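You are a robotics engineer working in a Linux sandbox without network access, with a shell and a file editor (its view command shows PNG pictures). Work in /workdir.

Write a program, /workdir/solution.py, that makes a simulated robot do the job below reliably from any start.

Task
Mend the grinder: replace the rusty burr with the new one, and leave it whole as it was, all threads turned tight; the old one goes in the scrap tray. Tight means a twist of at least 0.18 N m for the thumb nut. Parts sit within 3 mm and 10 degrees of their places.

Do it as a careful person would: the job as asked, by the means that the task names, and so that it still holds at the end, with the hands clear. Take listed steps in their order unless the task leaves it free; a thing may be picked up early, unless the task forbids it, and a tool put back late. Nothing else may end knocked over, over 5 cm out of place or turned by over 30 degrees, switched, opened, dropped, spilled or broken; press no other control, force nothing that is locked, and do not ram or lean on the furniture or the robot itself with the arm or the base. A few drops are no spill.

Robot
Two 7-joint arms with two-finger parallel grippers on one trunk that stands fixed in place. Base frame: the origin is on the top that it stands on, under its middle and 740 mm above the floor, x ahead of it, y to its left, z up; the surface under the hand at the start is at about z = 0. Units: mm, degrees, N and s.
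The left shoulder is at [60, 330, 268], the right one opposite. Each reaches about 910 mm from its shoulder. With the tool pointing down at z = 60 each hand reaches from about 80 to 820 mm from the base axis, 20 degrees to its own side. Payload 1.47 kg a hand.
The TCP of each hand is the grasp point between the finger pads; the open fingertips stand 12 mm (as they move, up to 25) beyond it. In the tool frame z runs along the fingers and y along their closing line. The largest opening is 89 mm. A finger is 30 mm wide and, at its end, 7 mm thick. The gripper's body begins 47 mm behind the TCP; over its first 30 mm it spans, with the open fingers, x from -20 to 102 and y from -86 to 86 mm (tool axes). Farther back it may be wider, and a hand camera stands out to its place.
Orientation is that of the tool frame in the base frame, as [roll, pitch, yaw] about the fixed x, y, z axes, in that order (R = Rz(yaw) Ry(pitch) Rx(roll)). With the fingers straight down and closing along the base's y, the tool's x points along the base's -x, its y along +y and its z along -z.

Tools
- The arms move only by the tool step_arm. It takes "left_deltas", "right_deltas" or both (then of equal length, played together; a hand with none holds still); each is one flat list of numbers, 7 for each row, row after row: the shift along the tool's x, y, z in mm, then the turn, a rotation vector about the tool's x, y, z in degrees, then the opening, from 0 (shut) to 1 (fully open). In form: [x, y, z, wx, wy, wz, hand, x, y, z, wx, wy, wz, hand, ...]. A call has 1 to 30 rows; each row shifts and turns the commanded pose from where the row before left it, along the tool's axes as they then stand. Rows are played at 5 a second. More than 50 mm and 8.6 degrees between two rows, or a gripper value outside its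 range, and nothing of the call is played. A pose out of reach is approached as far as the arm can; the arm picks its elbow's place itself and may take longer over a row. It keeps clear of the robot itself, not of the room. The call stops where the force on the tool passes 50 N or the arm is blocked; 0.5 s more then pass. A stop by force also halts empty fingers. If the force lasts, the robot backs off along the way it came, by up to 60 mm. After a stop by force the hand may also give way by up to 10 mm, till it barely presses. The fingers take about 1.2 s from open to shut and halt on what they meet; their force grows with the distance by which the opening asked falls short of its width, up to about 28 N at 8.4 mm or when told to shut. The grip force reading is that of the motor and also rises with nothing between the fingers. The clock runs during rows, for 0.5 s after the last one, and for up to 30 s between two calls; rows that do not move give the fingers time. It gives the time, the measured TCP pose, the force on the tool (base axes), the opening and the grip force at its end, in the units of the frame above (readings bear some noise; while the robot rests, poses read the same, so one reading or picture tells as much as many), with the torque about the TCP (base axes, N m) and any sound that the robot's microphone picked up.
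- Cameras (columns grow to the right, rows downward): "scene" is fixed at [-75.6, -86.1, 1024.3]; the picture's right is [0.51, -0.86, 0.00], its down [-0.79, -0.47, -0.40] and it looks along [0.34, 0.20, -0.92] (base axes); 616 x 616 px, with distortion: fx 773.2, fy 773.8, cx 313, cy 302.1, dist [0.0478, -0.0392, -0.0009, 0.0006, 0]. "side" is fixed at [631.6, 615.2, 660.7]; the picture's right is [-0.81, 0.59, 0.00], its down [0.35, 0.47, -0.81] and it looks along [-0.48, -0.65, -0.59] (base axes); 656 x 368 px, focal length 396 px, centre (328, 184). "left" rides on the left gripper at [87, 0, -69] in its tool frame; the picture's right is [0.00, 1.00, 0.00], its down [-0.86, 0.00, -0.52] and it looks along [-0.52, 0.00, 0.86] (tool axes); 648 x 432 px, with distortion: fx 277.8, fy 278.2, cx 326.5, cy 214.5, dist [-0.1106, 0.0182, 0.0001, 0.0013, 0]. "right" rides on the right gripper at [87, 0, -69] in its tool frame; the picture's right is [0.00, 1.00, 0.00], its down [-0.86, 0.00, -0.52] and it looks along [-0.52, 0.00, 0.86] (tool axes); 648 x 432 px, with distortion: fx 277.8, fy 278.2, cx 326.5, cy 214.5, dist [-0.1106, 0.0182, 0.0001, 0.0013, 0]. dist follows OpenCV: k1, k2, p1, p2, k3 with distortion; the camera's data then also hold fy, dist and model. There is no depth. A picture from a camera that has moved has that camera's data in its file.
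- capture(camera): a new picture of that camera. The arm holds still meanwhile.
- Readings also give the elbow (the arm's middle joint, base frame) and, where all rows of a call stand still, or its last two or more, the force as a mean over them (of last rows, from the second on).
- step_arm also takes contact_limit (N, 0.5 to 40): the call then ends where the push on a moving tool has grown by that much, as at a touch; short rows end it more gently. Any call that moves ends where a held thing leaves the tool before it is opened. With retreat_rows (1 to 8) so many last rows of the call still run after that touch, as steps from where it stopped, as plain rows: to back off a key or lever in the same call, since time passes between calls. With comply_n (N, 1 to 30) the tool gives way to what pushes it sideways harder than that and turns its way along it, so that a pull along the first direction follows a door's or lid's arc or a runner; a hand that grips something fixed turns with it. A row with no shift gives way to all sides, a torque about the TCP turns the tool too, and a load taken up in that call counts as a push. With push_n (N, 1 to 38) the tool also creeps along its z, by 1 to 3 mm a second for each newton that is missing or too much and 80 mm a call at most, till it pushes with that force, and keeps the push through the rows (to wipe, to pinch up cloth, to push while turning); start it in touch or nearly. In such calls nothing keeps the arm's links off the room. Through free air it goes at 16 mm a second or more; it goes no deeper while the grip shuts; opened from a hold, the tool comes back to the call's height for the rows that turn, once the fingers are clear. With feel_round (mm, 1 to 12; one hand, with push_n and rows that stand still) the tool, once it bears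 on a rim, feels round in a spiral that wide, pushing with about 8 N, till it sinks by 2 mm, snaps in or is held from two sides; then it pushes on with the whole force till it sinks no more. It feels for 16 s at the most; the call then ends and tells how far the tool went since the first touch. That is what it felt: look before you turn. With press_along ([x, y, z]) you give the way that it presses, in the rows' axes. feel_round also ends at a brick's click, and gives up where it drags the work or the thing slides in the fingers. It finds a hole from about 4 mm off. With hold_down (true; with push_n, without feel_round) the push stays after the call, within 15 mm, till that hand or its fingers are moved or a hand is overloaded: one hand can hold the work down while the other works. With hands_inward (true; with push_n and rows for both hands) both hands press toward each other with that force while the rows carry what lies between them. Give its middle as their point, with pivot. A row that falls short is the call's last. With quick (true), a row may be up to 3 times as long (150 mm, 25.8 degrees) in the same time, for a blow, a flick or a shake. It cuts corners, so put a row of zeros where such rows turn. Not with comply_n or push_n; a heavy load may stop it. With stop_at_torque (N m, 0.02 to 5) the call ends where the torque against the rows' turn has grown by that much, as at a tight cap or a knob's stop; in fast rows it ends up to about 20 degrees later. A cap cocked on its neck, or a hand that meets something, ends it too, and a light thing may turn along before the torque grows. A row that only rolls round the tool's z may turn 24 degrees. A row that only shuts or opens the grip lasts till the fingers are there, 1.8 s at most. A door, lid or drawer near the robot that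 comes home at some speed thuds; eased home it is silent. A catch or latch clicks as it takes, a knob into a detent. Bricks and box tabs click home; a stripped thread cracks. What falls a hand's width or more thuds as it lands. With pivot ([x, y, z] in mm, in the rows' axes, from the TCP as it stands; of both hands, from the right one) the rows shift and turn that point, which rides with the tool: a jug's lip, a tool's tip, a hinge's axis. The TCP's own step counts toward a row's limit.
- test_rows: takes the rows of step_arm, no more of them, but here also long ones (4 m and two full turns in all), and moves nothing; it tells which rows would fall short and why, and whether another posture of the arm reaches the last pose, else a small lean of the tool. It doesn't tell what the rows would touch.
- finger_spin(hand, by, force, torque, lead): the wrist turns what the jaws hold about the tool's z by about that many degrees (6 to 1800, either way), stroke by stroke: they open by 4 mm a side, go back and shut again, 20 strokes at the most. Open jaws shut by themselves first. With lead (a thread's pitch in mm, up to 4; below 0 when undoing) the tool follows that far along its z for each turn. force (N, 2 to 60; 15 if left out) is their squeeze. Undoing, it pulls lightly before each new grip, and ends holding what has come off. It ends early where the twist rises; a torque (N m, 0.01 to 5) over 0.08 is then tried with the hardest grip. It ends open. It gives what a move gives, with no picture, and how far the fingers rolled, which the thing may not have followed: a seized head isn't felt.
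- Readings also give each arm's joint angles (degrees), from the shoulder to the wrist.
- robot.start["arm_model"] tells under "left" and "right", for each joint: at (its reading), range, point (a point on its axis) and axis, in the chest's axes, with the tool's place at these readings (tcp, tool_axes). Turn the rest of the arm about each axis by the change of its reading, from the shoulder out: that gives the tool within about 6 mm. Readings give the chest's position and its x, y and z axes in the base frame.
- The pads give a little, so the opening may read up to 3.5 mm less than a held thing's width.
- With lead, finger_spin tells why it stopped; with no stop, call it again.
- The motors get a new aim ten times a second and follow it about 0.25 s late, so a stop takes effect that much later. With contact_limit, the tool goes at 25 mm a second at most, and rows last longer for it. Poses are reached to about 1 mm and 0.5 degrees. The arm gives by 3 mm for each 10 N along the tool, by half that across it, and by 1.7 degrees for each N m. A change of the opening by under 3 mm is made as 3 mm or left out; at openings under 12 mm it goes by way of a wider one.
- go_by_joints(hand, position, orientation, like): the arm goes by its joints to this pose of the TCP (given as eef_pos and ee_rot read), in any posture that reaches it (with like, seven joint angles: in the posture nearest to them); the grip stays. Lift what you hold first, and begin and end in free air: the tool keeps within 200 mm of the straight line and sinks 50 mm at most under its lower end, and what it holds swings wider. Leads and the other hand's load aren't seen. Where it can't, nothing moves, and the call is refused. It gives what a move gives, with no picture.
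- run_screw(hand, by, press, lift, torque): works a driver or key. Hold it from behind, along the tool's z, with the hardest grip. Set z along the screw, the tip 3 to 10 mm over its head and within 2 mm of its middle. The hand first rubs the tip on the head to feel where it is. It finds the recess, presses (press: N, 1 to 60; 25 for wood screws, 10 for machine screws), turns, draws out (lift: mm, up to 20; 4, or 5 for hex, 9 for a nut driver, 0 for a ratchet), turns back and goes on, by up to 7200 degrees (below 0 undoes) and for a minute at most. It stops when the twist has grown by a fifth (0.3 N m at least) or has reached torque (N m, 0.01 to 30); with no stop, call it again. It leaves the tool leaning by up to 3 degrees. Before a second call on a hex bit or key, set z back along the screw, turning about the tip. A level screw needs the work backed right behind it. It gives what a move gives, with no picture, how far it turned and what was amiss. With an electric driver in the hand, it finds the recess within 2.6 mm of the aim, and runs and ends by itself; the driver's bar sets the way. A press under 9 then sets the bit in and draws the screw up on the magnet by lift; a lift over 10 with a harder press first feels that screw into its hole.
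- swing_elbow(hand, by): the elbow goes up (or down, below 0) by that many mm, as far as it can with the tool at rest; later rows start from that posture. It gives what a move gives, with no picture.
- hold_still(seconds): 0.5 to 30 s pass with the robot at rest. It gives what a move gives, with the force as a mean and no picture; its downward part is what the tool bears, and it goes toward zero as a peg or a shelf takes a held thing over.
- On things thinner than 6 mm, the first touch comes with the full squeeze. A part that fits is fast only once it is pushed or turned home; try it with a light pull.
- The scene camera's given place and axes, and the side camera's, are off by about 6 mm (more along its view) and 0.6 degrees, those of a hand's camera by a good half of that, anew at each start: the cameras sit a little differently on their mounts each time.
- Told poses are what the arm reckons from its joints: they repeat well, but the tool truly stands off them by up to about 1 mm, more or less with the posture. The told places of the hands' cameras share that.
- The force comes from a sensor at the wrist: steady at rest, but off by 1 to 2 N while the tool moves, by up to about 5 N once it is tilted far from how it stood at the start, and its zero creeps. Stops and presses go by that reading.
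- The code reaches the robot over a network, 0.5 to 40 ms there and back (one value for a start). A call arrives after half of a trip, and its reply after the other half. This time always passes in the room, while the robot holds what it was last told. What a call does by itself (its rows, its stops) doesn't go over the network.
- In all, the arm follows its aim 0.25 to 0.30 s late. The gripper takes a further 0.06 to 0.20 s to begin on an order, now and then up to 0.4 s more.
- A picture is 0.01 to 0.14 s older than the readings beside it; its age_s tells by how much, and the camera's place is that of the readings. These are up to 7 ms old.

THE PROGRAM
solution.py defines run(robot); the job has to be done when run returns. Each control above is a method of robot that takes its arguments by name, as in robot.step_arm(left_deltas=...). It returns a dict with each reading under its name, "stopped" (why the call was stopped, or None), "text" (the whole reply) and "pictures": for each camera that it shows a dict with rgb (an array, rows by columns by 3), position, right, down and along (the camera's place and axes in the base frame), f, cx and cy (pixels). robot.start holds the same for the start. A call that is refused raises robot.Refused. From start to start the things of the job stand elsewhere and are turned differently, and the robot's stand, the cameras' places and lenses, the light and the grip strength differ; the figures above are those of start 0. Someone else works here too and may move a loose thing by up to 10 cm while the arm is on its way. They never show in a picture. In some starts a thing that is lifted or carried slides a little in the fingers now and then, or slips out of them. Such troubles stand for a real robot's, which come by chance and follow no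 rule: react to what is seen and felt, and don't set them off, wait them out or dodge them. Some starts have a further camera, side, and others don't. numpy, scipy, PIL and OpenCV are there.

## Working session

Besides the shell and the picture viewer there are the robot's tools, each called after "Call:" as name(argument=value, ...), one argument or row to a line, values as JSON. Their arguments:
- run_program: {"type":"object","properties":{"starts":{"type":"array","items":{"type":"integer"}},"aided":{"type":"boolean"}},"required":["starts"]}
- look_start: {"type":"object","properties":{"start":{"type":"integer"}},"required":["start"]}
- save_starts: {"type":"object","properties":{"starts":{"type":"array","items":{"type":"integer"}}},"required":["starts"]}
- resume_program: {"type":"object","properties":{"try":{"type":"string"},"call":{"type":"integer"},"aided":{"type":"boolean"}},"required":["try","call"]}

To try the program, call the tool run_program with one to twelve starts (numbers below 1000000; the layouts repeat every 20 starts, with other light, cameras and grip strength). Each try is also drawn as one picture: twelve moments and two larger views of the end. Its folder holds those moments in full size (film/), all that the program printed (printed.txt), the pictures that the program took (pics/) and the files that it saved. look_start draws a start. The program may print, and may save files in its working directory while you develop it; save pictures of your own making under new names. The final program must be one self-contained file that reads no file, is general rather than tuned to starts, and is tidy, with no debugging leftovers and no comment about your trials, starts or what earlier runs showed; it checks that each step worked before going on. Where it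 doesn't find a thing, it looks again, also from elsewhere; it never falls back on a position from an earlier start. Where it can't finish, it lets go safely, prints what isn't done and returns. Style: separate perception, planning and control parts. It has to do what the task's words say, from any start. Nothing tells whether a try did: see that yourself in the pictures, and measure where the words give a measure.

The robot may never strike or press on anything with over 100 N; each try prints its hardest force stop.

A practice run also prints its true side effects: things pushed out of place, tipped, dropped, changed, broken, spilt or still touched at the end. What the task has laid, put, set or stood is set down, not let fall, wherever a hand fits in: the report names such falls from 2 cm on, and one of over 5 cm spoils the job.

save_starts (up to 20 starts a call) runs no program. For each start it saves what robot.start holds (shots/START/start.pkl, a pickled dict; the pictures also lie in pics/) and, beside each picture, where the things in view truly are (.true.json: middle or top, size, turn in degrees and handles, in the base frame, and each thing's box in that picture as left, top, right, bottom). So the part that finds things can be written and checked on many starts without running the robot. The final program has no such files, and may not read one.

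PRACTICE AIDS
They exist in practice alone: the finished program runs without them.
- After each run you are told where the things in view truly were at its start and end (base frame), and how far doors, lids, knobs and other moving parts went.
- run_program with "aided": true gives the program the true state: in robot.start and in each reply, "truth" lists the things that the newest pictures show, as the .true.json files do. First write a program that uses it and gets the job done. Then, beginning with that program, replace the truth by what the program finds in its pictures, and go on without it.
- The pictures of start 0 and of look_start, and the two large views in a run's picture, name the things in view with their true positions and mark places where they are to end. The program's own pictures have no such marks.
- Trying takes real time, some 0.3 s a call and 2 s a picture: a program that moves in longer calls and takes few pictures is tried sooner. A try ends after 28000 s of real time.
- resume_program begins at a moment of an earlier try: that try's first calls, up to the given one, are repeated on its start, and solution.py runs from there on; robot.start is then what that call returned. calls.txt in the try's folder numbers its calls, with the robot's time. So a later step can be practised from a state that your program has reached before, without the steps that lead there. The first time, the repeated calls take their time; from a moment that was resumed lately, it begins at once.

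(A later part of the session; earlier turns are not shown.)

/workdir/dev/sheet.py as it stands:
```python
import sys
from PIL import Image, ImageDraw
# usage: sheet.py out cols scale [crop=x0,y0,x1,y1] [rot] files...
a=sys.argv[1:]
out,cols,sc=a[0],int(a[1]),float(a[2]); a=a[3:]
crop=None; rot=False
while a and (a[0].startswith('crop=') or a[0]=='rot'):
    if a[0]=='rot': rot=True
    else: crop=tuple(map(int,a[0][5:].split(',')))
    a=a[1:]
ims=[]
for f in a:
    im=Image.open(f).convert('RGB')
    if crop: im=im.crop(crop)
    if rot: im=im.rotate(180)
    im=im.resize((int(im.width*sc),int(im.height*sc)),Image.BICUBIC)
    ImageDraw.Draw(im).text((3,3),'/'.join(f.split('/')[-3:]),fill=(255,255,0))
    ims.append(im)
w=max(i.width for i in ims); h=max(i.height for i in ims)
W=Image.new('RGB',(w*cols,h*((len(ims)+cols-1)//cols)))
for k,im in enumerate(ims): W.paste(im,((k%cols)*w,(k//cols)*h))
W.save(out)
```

```bash
cd /workdir; ls runs/*/*.pkl | wc -l; python3 - <<'EOF'
import pickle,glob,numpy as np
# lens and picture variety across starts
for s in range(0,20,3):
    d=pickle.load(open(f'shots/{s}/start.pkl','rb'))
    for c in ('left','right','scene'):
        p=d['pictures'][c]; print(s,c,p['f'],p.get('fy'),p['cx'],p['cy'],p.get('dist'),p['rgb'].shape,p['rgb'].mean(axis=(0,1)).round())
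EOF
python3 dev/sheet.py tmp/a.png 5 0.6 $(for s in $(seq 0 19); do echo shots/$s/pics/000_left.png; done)
```

```text
84
0 left 277.8 278.2 326.5 214.5 [-1.106e-01  1.820e-02  1.000e-04  1.300e-03  0.000e+00] (432, 648, 3) [132. 114.  93.]
0 right 277.8 278.2 326.5 214.5 [-1.106e-01  1.820e-02  1.000e-04  1.300e-03  0.000e+00] (432, 648, 3) [120. 107.  88.]
0 scene 773.2 773.8 313.0 302.1 [ 0.0478 -0.0392 -0.0009  0.0006  0.    ] (616, 616, 3) [150. 127. 101.]
3 left 277.8 278.2 326.5 214.5 [-1.106e-01  1.820e-02  1.000e-04  1.300e-03  0.000e+00] (432, 648, 3) [151. 121.  93.]
3 right 277.8 278.2 326.5 214.5 [-1.106e-01  1.820e-02  1.000e-04  1.300e-03  0.000e+00] (432, 648, 3) [130. 113.  91.]
3 scene 799.6 800.2 313.0 302.1 [ 0.0478 -0.0392 -0.0009  0.0006  0.    ] (616, 616, 3) [144. 120.  96.]
6 left 277.8 278.2 326.5 214.5 [-1.106e-01  1.820e-02  1.000e-04  1.300e-03  0.000e+00] (432, 648, 3) [162. 137. 111.]
6 right 277.8 278.2 326.5 214.5 [-1.106e-01  1.820e-02  1.000e-04  1.300e-03  0.000e+00] (432, 648, 3) [145. 128. 110.]
6 scene 711.6 712.2 313.0 302.1 [ 0.0478 -0.0392 -0.0009  0.0006  0.    ] (616, 616, 3) [159. 135. 110.]
9 left 277.8 278.2 326.5 214.5 [-1.106e-01  1.820e-02  1.000e-04  1.300e-03  0.000e+00] (432, 648, 3) [139. 122.  98.]
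9 right 277.8 278.2 326.5 214.5 [-1.106e-01  1.820e-02  1.000e-04  1.300e-03  0.000e+00] (432, 648, 3) [151. 132. 106.]
9 scene 793.3 794.0 313.0 302.1 [ 0.0478 -0.0392 -0.0009  0.0006  0.    ] (616, 616, 3) [152. 130. 100.]
12 left 277.8 278.2 326.5 214.5 [-1.106e-01  1.820e-02  1.000e-04  1.300e-03  0.000e+00] (432, 648, 3) [130. 111.  93.]
12 right 277.8 278.2 326.5 214.5 [-1.106e-01  1.820e-02  1.000e-04  1.300e-03  0.000e+00] (432, 648, 3) [156. 131. 106.]
12 scene 649.6 650.1 313.0 302.1 [ 0.0478 -0.0392 -0.0009  0.0006  0.    ] (616, 616, 3) [165. 134. 103.]
15 left 277.8 278.2 326.5 214.5 [-1.106e-01  1.820e-02  1.000e-04  1.300e-03  0.000e+00] (432, 648, 3) [141. 120.  94.]
15 right 277.8 278.2 326.5 214.5 [-1.106e-01  1.820e-02  1.000e-04  1.300e-03  0.000e+00] (432, 648, 3) [177. 156. 129.]
15 scene 729.2 729.8 313.0 302.1 [ 0.0478 -0.0392 -0.0009  0.0006  0.    ] (616, 616, 3) [168. 140. 108.]
18 left 277.8 278.2 326.5 214.5 [-1.106e-01  1.820e-02  1.000e-04  1.300e-03  0.000e+00] (432, 648, 3) [134. 113.  90.]
18 right 277.8 278.2 326.5 214.5 [-1.106e-01  1.820e-02  1.000e-04  1.300e-03  0.000e+00] (432, 648, 3) [135. 122. 103.]
18 scene 709.3 709.9 313.0 302.1 [ 0.0478 -0.0392 -0.0009  0.0006  0.    ] (616, 616, 3) [151. 130. 102.]
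```

View /workdir/tmp/a.png

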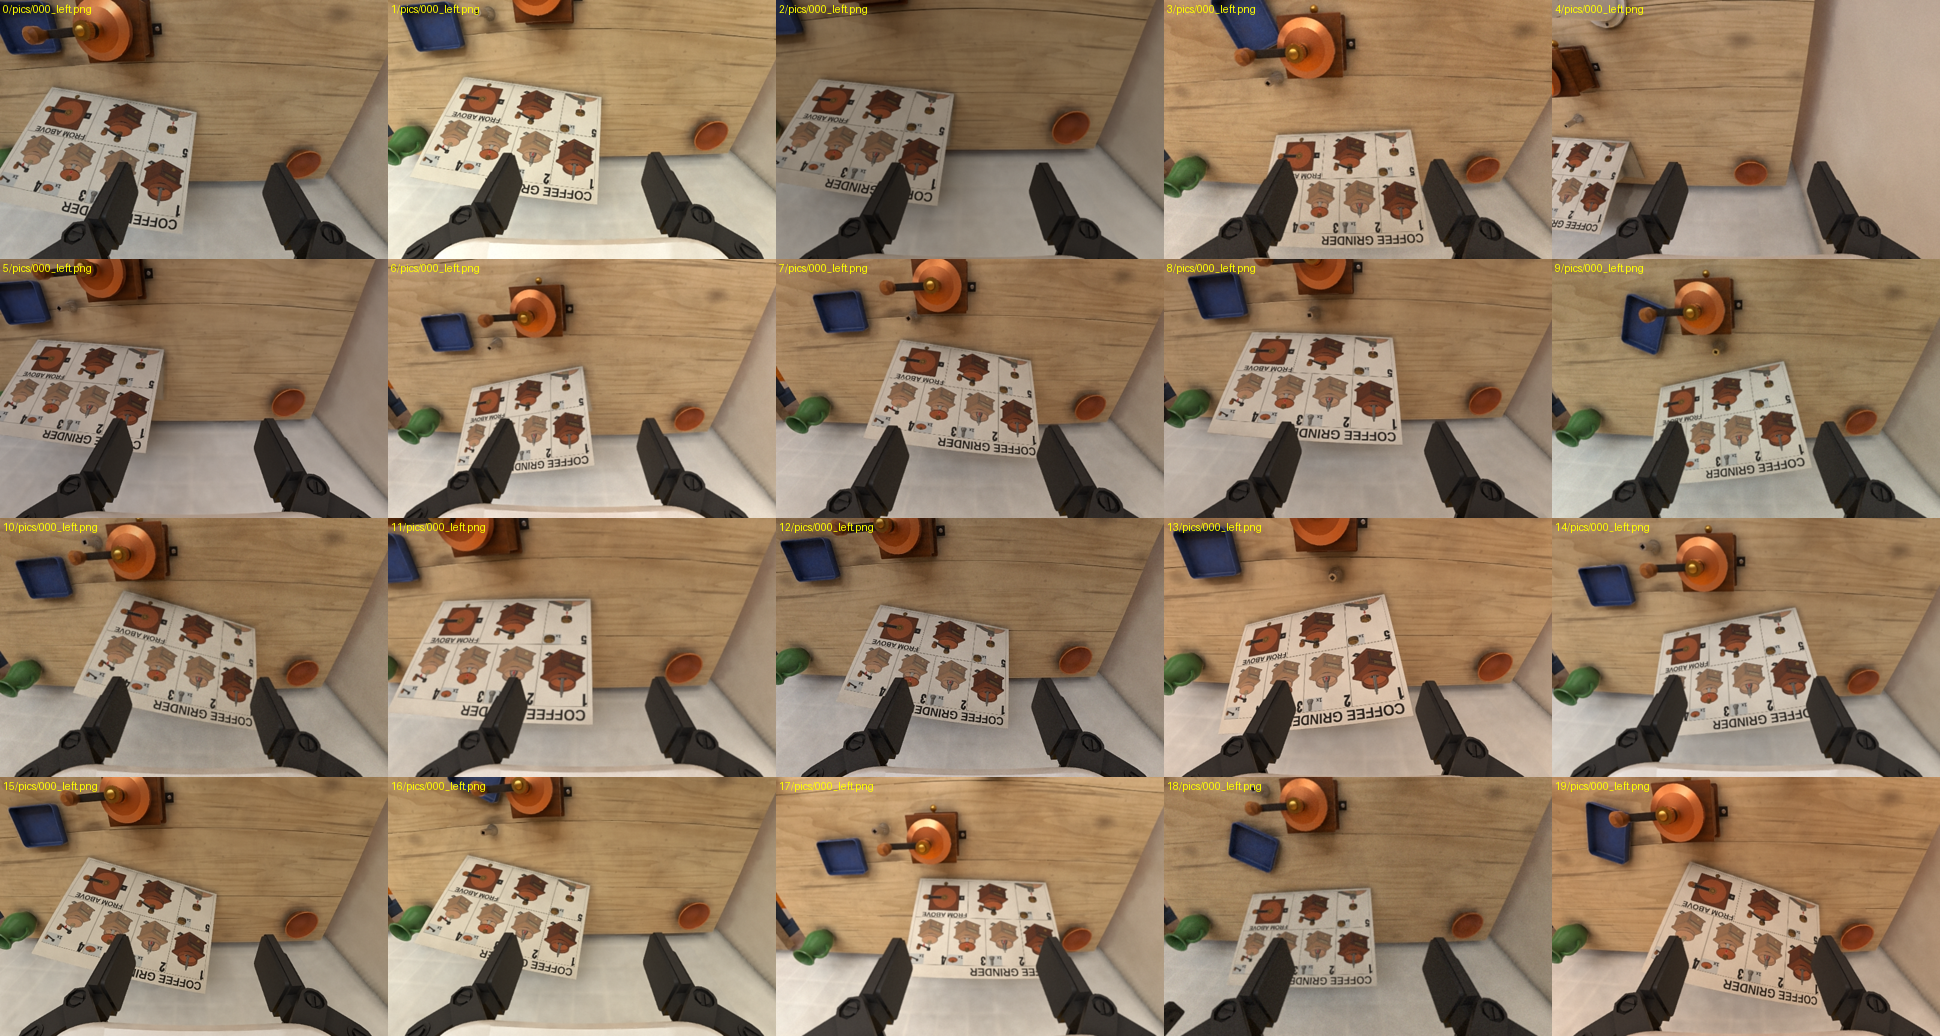

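```bash
cd /workdir; ls; ls dev runs; cat dev/h0.py; cat dev/sheet.py
```

```text
dev
pics
runs
shots
solution.py
start0
tmp
dev:
base.py
e1.py
e10.py
e11.py
e12.py
e2.py
e3.py
e4.py
e5.py
e6.py
e7.py
e8.py
e9.py
h0.py
sheet.py

runs:
002_start0
003_start0
004_start0
005_start0
006_start0
007_start0
008_start0
009_start0
010_start0
011_start0
012_start0
013_start0
import math, pickle, os
import numpy as np
from scipy.spatial.transform import Rotation as Rot
DOWN = np.diag([-1.0, 1.0, -1.0])
def wrap(a, period=360.0): return (a + period/2) % period - period/2
def about(axis, deg): return Rot.from_euler(axis, deg, degrees=True).as_matrix()
def down(yaw): return about('z', yaw) @ DOWN
def yaw_of(R): return math.degrees(math.atan2(-R[0,1], R[1,1]))
class Hand:
    def __init__(s, robot, side):
        s.r, s.side = robot, side
        m = robot.start.get('arm_model')
        s.shoulder = np.array([60., 330. if side=='left' else -330.])
        s.note(robot.start); s.aim, s.aimR = s.p.copy(), s.R.copy(); s.opening = min(1, s.width/88.7) if s.rep[side+'_gripper_force']<10 else 0
    def note(s, rep):
        s.rep = rep
        s.p = np.array(rep[s.side+'_eef_pos'], float)
        s.R = Rot.from_euler('xyz', rep[s.side+'_ee_rot'], degrees=True).as_matrix()
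        s.width = rep[s.side+'_grip_width']; s.F=np.array(rep[s.side+'_wrist_force']); s.T=np.array(rep[s.side+'_ft_torque']); s.J=rep[s.side+'_joint angles']
        return rep
    def bearing(s, p): return math.degrees(math.atan2(p[1]-s.shoulder[1], p[0]-s.shoulder[0]))
    def twist(s, p, yaw): return wrap(yaw - s.bearing(p) - 180)
    def yaw_for(s, p, twist): return wrap(twist + s.bearing(p) + 180)
    def rows(s, path, p=None, R=None):
        p, R = (s.aim, s.aimR) if p is None else (p, R); out=[]
        for q, Q in path:
            out.append([*(R.T@(q-p)), *np.degrees(Rot.from_matrix(R.T@Q).as_rotvec()), s.opening]); p, R = q, Q
        return out
    def follow(s, path, **kw):
        for i in range(0, len(path), 30):
            part = path[i:i+30]; a0, R0 = s.aim, s.aimR
            rep = s.note(s.r.step_arm(**{s.side+'_deltas': [round(float(v),4) for r in s.rows(part) for v in r]}, **kw))
            s.aim, s.aimR = part[-1]
            if rep['stopped'] or np.linalg.norm(s.p-s.aim)>4 or 'push_n' in kw:
                s.aim, s.aimR = s.p.copy(), s.R.copy()
                if 'contact_limit' in kw and np.allclose(part[-1][0][:2], a0[:2], atol=.3): s.aim[:2]=a0[:2]; s.aimR=R0
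                if 'as was asked' not in (rep['stopped'] or ''): print('SHORT', (rep['stopped'] or '')[:150], np.round(s.p,1), np.round(part[-1][0],1), [l for l in rep['text'].split('\n') if not l.startswith(('left','right','chest','t:'))])
                return False
        return True
    def line(s, p, R=None, step=45., turn=8., **kw):
        p=np.array(p,float); R = s.aimR if R is None else R
        rv = Rot.from_matrix(s.aimR.T@R).as_rotvec()
        n = max(1, math.ceil(np.linalg.norm(p-s.aim)/step), math.ceil(np.degrees(np.linalg.norm(rv))/turn))
        return s.follow([(s.aim+(p-s.aim)*k/n, s.aimR@Rot.from_rotvec(rv*k/n).as_matrix()) for k in range(1,n+1)], **kw)
    def z(s, z, **kw): return s.line([*s.aim[:2], z], **kw)
    def travel(s, p, yaw):
        p=np.array(p,float); t0=s.twist(s.aim, yaw_of(s.aimR)); t1=s.twist(p,yaw)
        dy = t1-t0 + wrap(s.bearing(p)-s.bearing(s.aim))
        n = max(1, math.ceil(np.linalg.norm(p-s.aim)/45), math.ceil(abs(dy)/8))
        y0=yaw_of(s.aimR)
        ok= s.follow([(s.aim+(p-s.aim)*k/n, down(y0+dy*k/n)) for k in range(1,n+1)])
        if ok:
            s.aim = s.aim+0.3*(s.p-s.aim)
            s.line(p, down(yaw)) if np.linalg.norm(s.p-p)>1.5 else 0
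        return ok
    def roll(s, deg, rise=0., per=24., **kw):
        n=math.ceil(abs(deg)/per-1e-6)
        return s.follow([(s.aim+[0,0,rise*k/n], s.aimR@about('z',deg*k/n)) for k in range(1,n+1)], **kw)
    def grip(s, mm):
        s.opening = min(1., mm/88.7); s.follow([(s.aim, s.aimR)]); return s.width
    def show(s, tag=''):
        print(tag, 't', s.rep['t'], np.round(s.p,1), 'yaw %.1f'%yaw_of(s.R), 'F', s.F, 'T', s.T, 'w', s.width, 'J', np.round(s.J).astype(int))
    def snap(s, name, cam=None):
        rep = s.r.capture(camera=cam or s.side); rep['hand']=(s.side, s.p, s.R, s.width)
        pickle.dump(rep, open(name+'.pkl','wb')); return rep
def truth(rep, *names):
    for t in rep.get('truth') or []:
        if any(n in t['name'] for n in names):
            print('   T', t['name'], t.get('centre'), 'yaw', t.get('yaw'), 'tilt', t.get('tilt'), t.get('foot_top_z'))
def extra(rep):
    print('   TXT', [l for l in rep['text'].split('\n') if not l.startswith(('left_','right_','chest'))])
import sys
from PIL import Image, ImageDraw
# usage: sheet.py out cols scale [crop=x0,y0,x1,y1] [rot] files...
a=sys.argv[1:]
out,cols,sc=a[0],int(a[1]),float(a[2]); a=a[3:]
crop=None; rot=False
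while a and (a[0].startswith('crop=') or a[0]=='rot'):
    if a[0]=='rot': rot=True
    else: crop=tuple(map(int,a[0][5:].split(',')))
    a=a[1:]
ims=[]
for f in a:
    im=Image.open(f).convert('RGB')
    if crop: im=im.crop(crop)
    if rot: im=im.rotate(180)
    im=im.resize((int(im.width*sc),int(im.height*sc)),Image.BICUBIC)
    ImageDraw.Draw(im).text((3,3),'/'.join(f.split('/')[-3:]),fill=(255,255,0))
    ims.append(im)
w=max(i.width for i in ims); h=max(i.height for i in ims)
W=Image.new('RGB',(w*cols,h*((len(ims)+cols-1)//cols)))
for k,im in enumerate(ims): W.paste(im,((k%cols)*w,(k//cols)*h))
W.save(out)
```

```bash
cd /workdir; cat dev/e12.py; cat shots/0/pics/*scene*.true.json | head -150; ls shots/0/pics
```

```text
def run(robot):
    L = Hand(robot,'left')
    L.z(L.aim[2]-0.7); L.show('press')
    L.roll(-190, rise=-0.5, stop_at_torque=0.08); L.show('s0'); truth(L.rep,'nut','crank'); extra(L.rep)
    for k in range(9):
        L.grip(36); L.show('open') if k==0 else 0; L.roll(300); L.grip(0)
        ok=L.roll(-300, rise=-0.83, stop_at_torque=0.08); L.show('s%d'%k); truth(L.rep,'nut','crank')
        if not ok: break
    L.grip(36); L.roll(60); L.grip(0)
    for k in range(14):
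        L.roll(-3); L.show(k)
        if abs(L.T[2])>0.33: break
    truth(L.rep,'nut','crank'); extra(L.rep)
{"time_s": 0.0, "things": [{"name": "new burr", "centre": [150.0, -14.0, 28.0], "size": [33.0, 33.0, 56.0], "yaw": 39.0, "tilt": 0, "foot_top_z": [0.0, 56.0], "box": [339, 422, 365, 452]}, {"name": "hopper lid", "centre": [270.0, 120.0, 132.0], "size": [100.0, 100.0, 36.0], "yaw": -90.0, "tilt": 0, "foot_top_z": [114.0, 150.0], "box": [270, 249, 350, 323]}, {"name": "grinder crank", "centre": [270.0, 79.0, 170.0], "size": [104.0, 25.0, 40.0], "yaw": -90.0, "tilt": 0, "foot_top_z": [150.0, 190.0], "box": [301, 274, 379, 312]}, {"name": "thumb nut", "centre": [270.0, 120.0, 174.0], "size": [27.0, 27.0, 20.0], "yaw": -90.0, "tilt": 0, "foot_top_z": [164.0, 184.0], "box": [297, 255, 321, 281]}, {"name": "scrap tray", "top": [251.0, -123.0, 4.0], "size": [128.0, 98.0], "yaw": 88.0}, {"name": "grounds drawer", "centre": [255.0, 120.0, 24.0], "handles": [[198.0, 120.0, 30.0]], "moves": "slides", "axis": [-1.0, 0.0, 0.0], "now": 0.0, "shut_open": [0.0, 60.0], "box": [263, 323, 320, 364]}, {"name": "grinder leaflet", "centre": [534.0, 61.0, 133.0], "size": [420.0, 193.0, 265.0], "yaw": -101.0, "tilt": 0, "foot_top_z": [0.0, 265.0], "box": [286, -17, 632, 326]}]}000_left.json
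000_left.png
000_left.true.json
000_right.json
000_right.png
000_right.true.json
000_scene.json
000_scene.png
000_scene.true.json
000_side.json
000_side.png
000_side.true.json
```

```bash
cd /workdir; python dev/sheet.py tmp/a.png 4 0.62 shots/{0,1,2,3,4,5,6,7,8,9,10,11}/pics/000_scene.png; ls runs/*/*.pkl | tr '\n' ' '
```

```text
runs/002_start0/b1.pkl runs/002_start0/g1.pkl runs/002_start0/g2.pkl runs/002_start0/g3.pkl runs/002_start0/leaf1.pkl runs/002_start0/leaf2.pkl runs/002_start0/leaf3.pkl runs/002_start0/leaf4.pkl runs/003_start0/closed.pkl runs/003_start0/n0.pkl runs/003_start0/n1.pkl runs/003_start0/n2.pkl runs/003_start0/n3.pkl runs/003_start0/s1.pkl runs/003_start0/w30.pkl runs/003_start0/w50.pkl runs/004_start0/n0.pkl runs/004_start0/n1.pkl runs/005_start0/a0.pkl runs/005_start0/a1.pkl runs/005_start0/a10.pkl runs/005_start0/a11.pkl runs/005_start0/a2.pkl runs/005_start0/a3.pkl runs/005_start0/a4.pkl runs/005_start0/a5.pkl runs/005_start0/a6.pkl runs/005_start0/a7.pkl runs/005_start0/a8.pkl runs/005_start0/a9.pkl runs/006_start0/a10.pkl runs/006_start0/a11.pkl runs/006_start0/a12.pkl runs/006_start0/a13.pkl runs/006_start0/a14.pkl runs/006_start0/a15.pkl runs/006_start0/a16.pkl runs/006_start0/a17.pkl runs/006_start0/a18.pkl runs/006_start0/a19.pkl runs/006_start0/a5.pkl runs/006_start0/a6.pkl runs/006_start0/a7.pkl runs/006_start0/a8.pkl runs/006_start0/a9.pkl runs/007_start0/c0.pkl runs/007_start0/c1.pkl runs/007_start0/c10.pkl runs/007_start0/c11.pkl runs/007_start0/c2.pkl runs/007_start0/c3.pkl runs/007_start0/c4.pkl runs/007_start0/c5.pkl runs/007_start0/c6.pkl runs/007_start0/c7.pkl runs/007_start0/c8.pkl runs/007_start0/c9.pkl runs/008_start0/m1.pkl runs/008_start0/m2.pkl runs/008_start0/m3.pkl runs/010_start0/d0.pkl runs/010_start0/d1.pkl runs/010_start0/d2.pkl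 runs/010_start0/d3.pkl runs/011_start0/k0.pkl runs/011_start0/k1.pkl runs/011_start0/k2.pkl runs/011_start0/k3.pkl runs/011_start0/l0.pkl runs/011_start0/l1.pkl runs/011_start0/l2.pkl runs/011_start0/n0.pkl runs/011_start0/n1.pkl runs/011_start0/n2.pkl runs/012_start0/k0.pkl runs/012_start0/k1.pkl runs/012_start0/k2.pkl runs/012_start0/k3.pkl runs/012_start0/l0.pkl runs/012_start0/l1.pkl runs/012_start0/l2.pkl runs/012_start0/n0.pkl runs/012_start0/n1.pkl runs/012_start0/n2.pkl 
```

View /workdir/tmp/a.png

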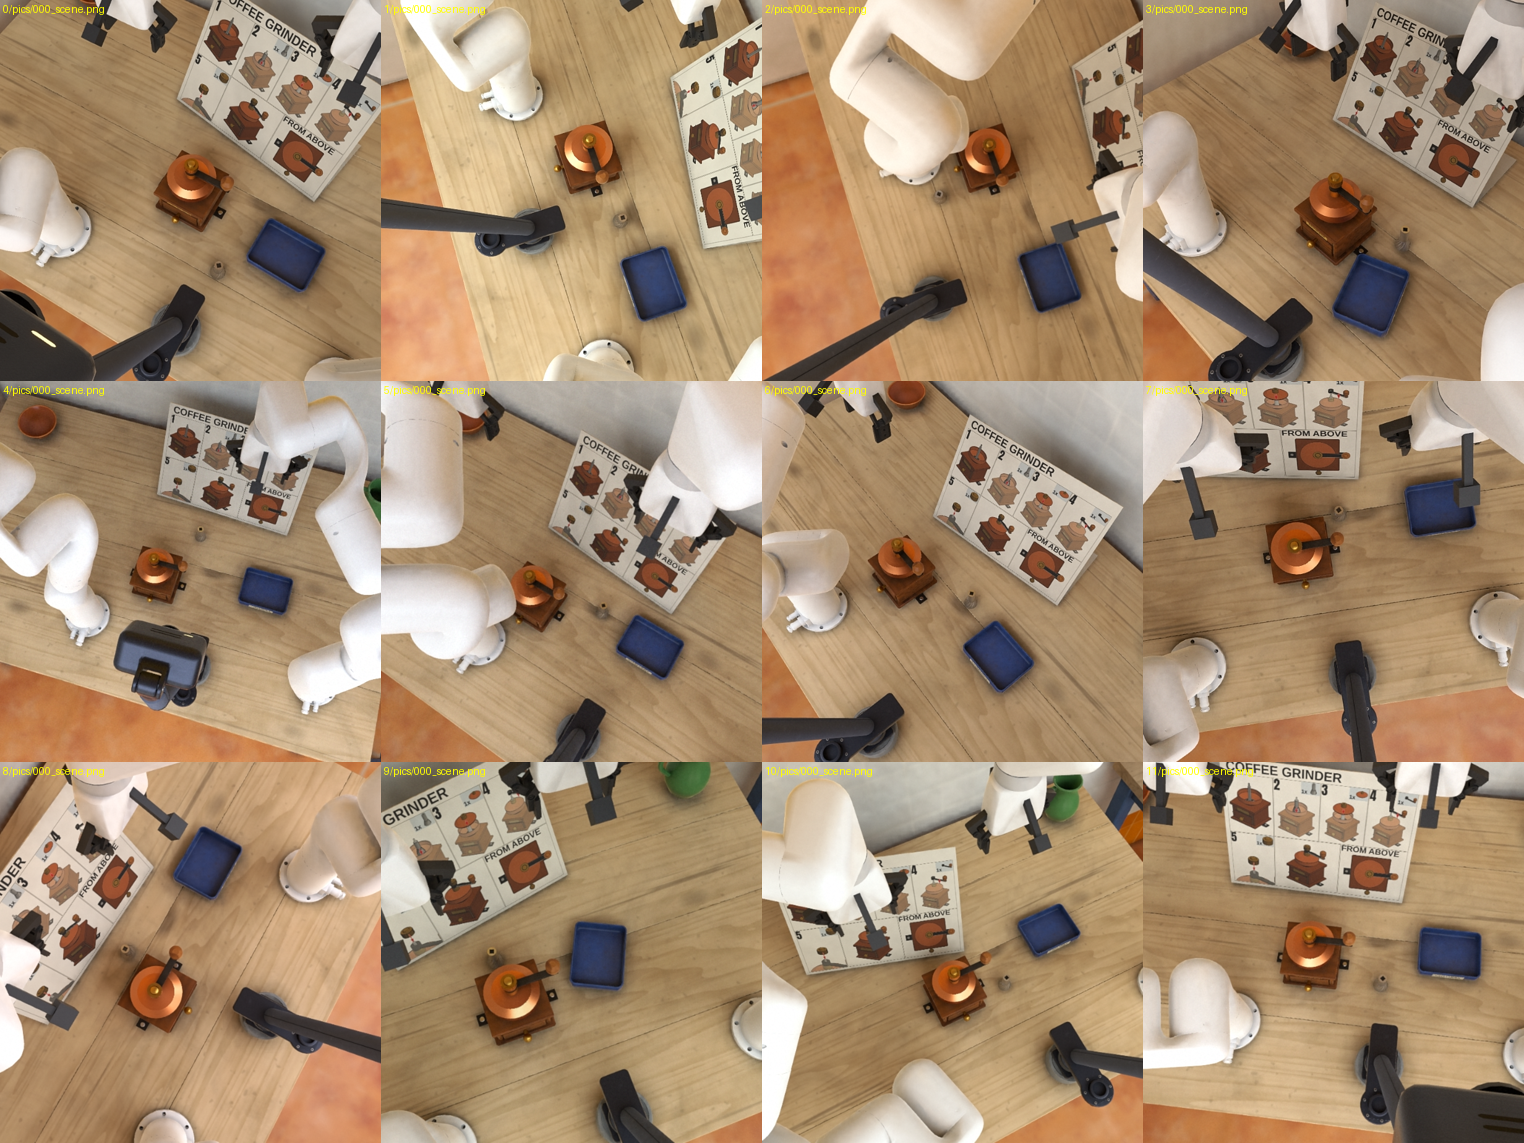

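```bash
cd /workdir; cat > dev/pk2png.py <<'E'
import sys,pickle,numpy as np
from PIL import Image, ImageDraw
a=sys.argv[1:]; out,cols,sc=a[0],int(a[1]),float(a[2]); ims=[]
for f in a[3:]:
    r=pickle.load(open(f,'rb')); k,p=list(r['pictures'].items())[0]
    im=Image.fromarray(p['rgb']); im=im.resize((int(im.width*sc),int(im.height*sc)),Image.BICUBIC)
    ImageDraw.Draw(im).text((3,3),f[5:]+' '+str(np.round(r['hand'][1])),fill=(255,255,0)); ims.append(im)
w=max(i.width for i in ims); h=max(i.height for i in ims)
W=Image.new('RGB',(w*cols,h*((len(ims)+cols-1)//cols)))
for k,im in enumerate(ims): W.paste(im,((k%cols)*w,(k//cols)*h))
W.save(out)
E
python dev/pk2png.py tmp/a.png 3 0.85 runs/002_start0/{g1,g2,g3,b1}.pkl runs/007_start0/c{0,1,2,3,7,8,9,10}.pkl; python dev/pk2png.py tmp/b.png 3 0.85 runs/006_start0/a{5,6,7,8,9,10,11,12,13,14,15,16}.pkl
```

```text
Traceback (most recent call last):
  File "/workdir/dev/pk2png.py", line 7, in <module>
    ImageDraw.Draw(im).text((3,3),f[5:]+' '+str(np.round(r['hand'][1])),fill=(255,255,0)); ims.append(im)
                                                         ~^^^^^^^^
KeyError: 'hand'
Traceback (most recent call last):
  File "/workdir/dev/pk2png.py", line 7, in <module>
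    ImageDraw.Draw(im).text((3,3),f[5:]+' '+str(np.round(r['hand'][1])),fill=(255,255,0)); ims.append(im)
                                                         ~^^^^^^^^
KeyError: 'hand'
```

View /workdir/tmp/a.png

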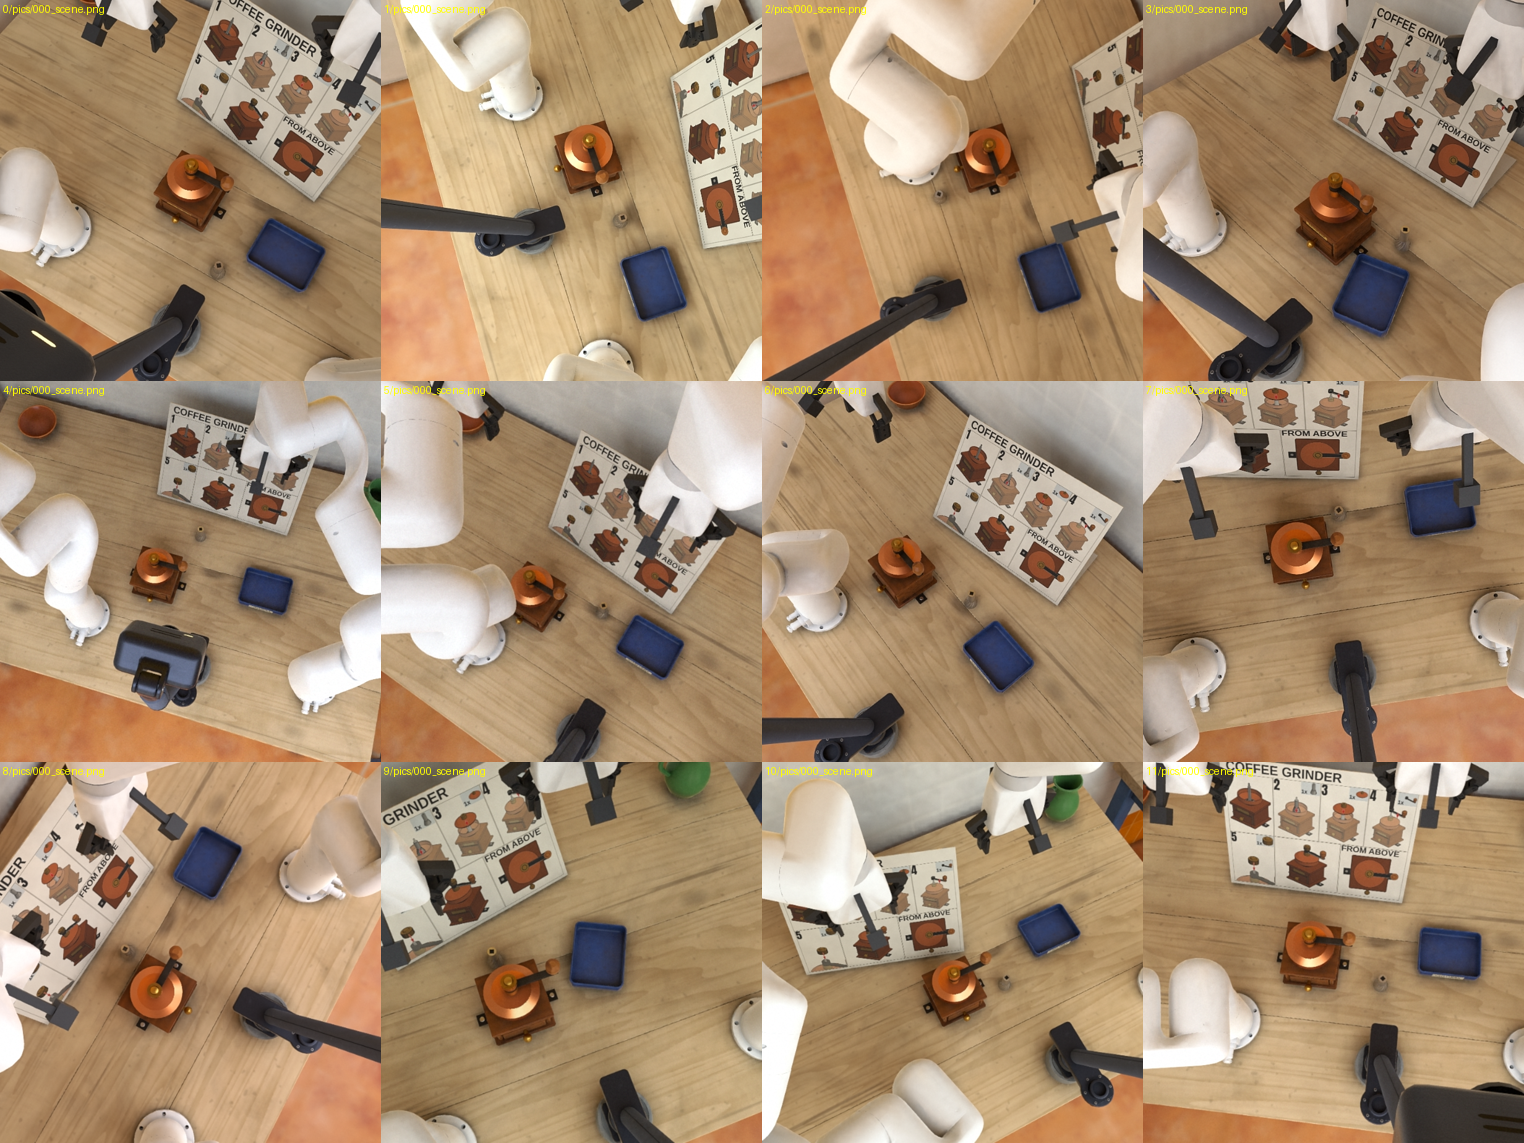

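View /workdir/tmp/b.png

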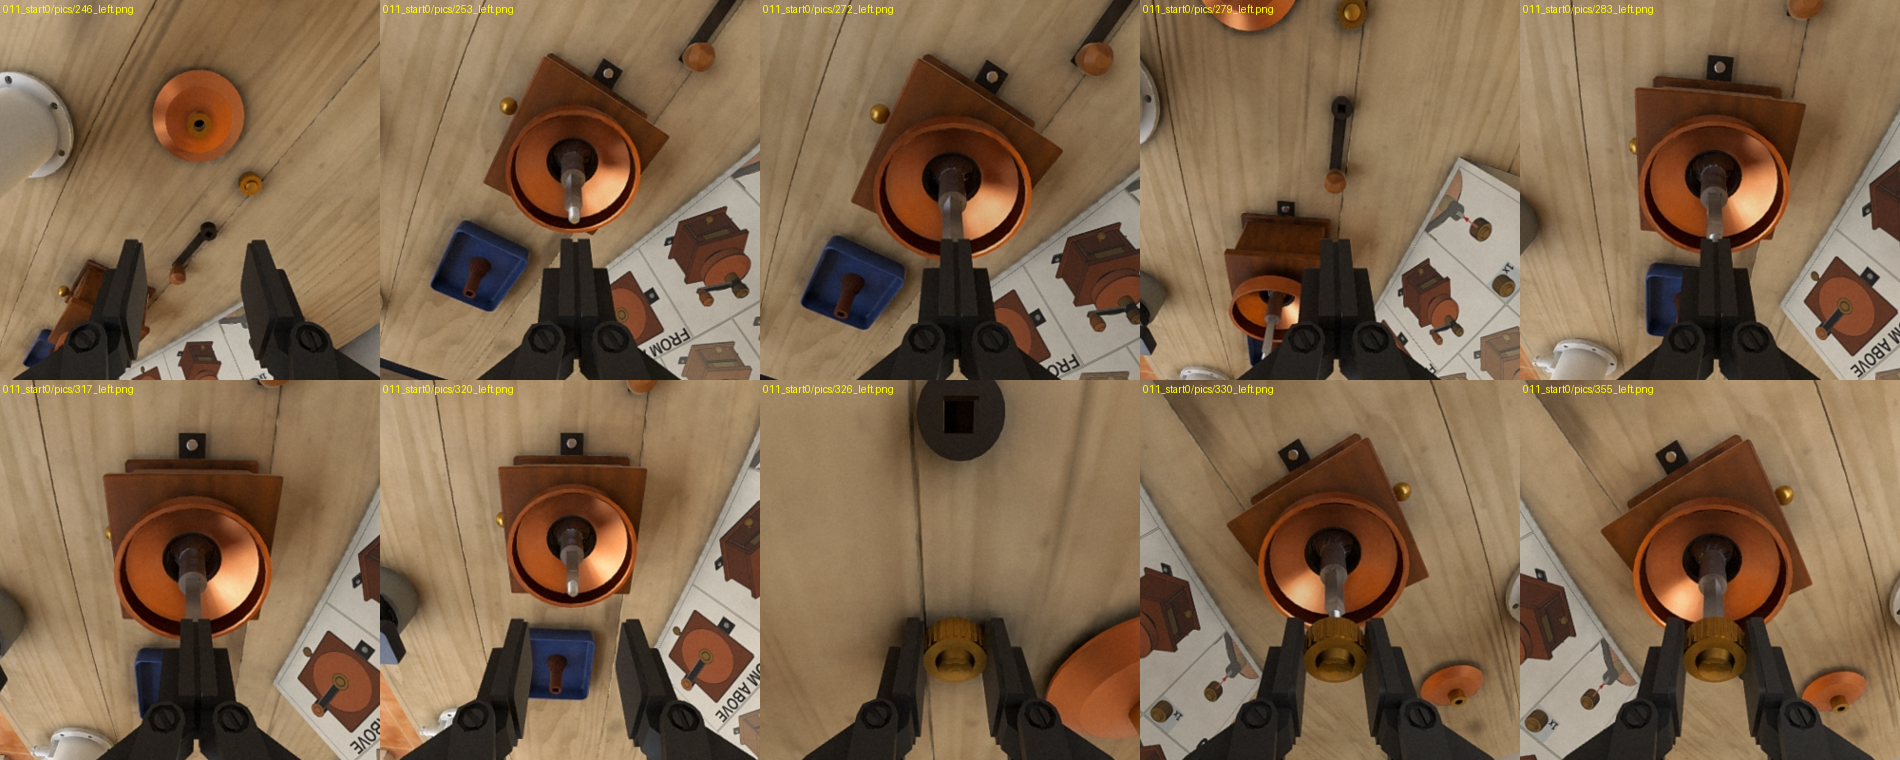

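```bash
cd /workdir; sed -i "s/str(np.round(r\['hand'\]\[1\]))/str(np.round(p['position']))/" dev/pk2png.py
python dev/pk2png.py tmp/a.png 3 0.85 runs/002_start0/{g1,g2,g3,b1}.pkl runs/007_start0/c{0,1,2,3,7,8,9,10}.pkl; python dev/pk2png.py tmp/b.png 3 0.85 runs/006_start0/a{5,6,7,8,9,10,11,12,13,14,15,16}.pkl
```

```text
(no output)
```

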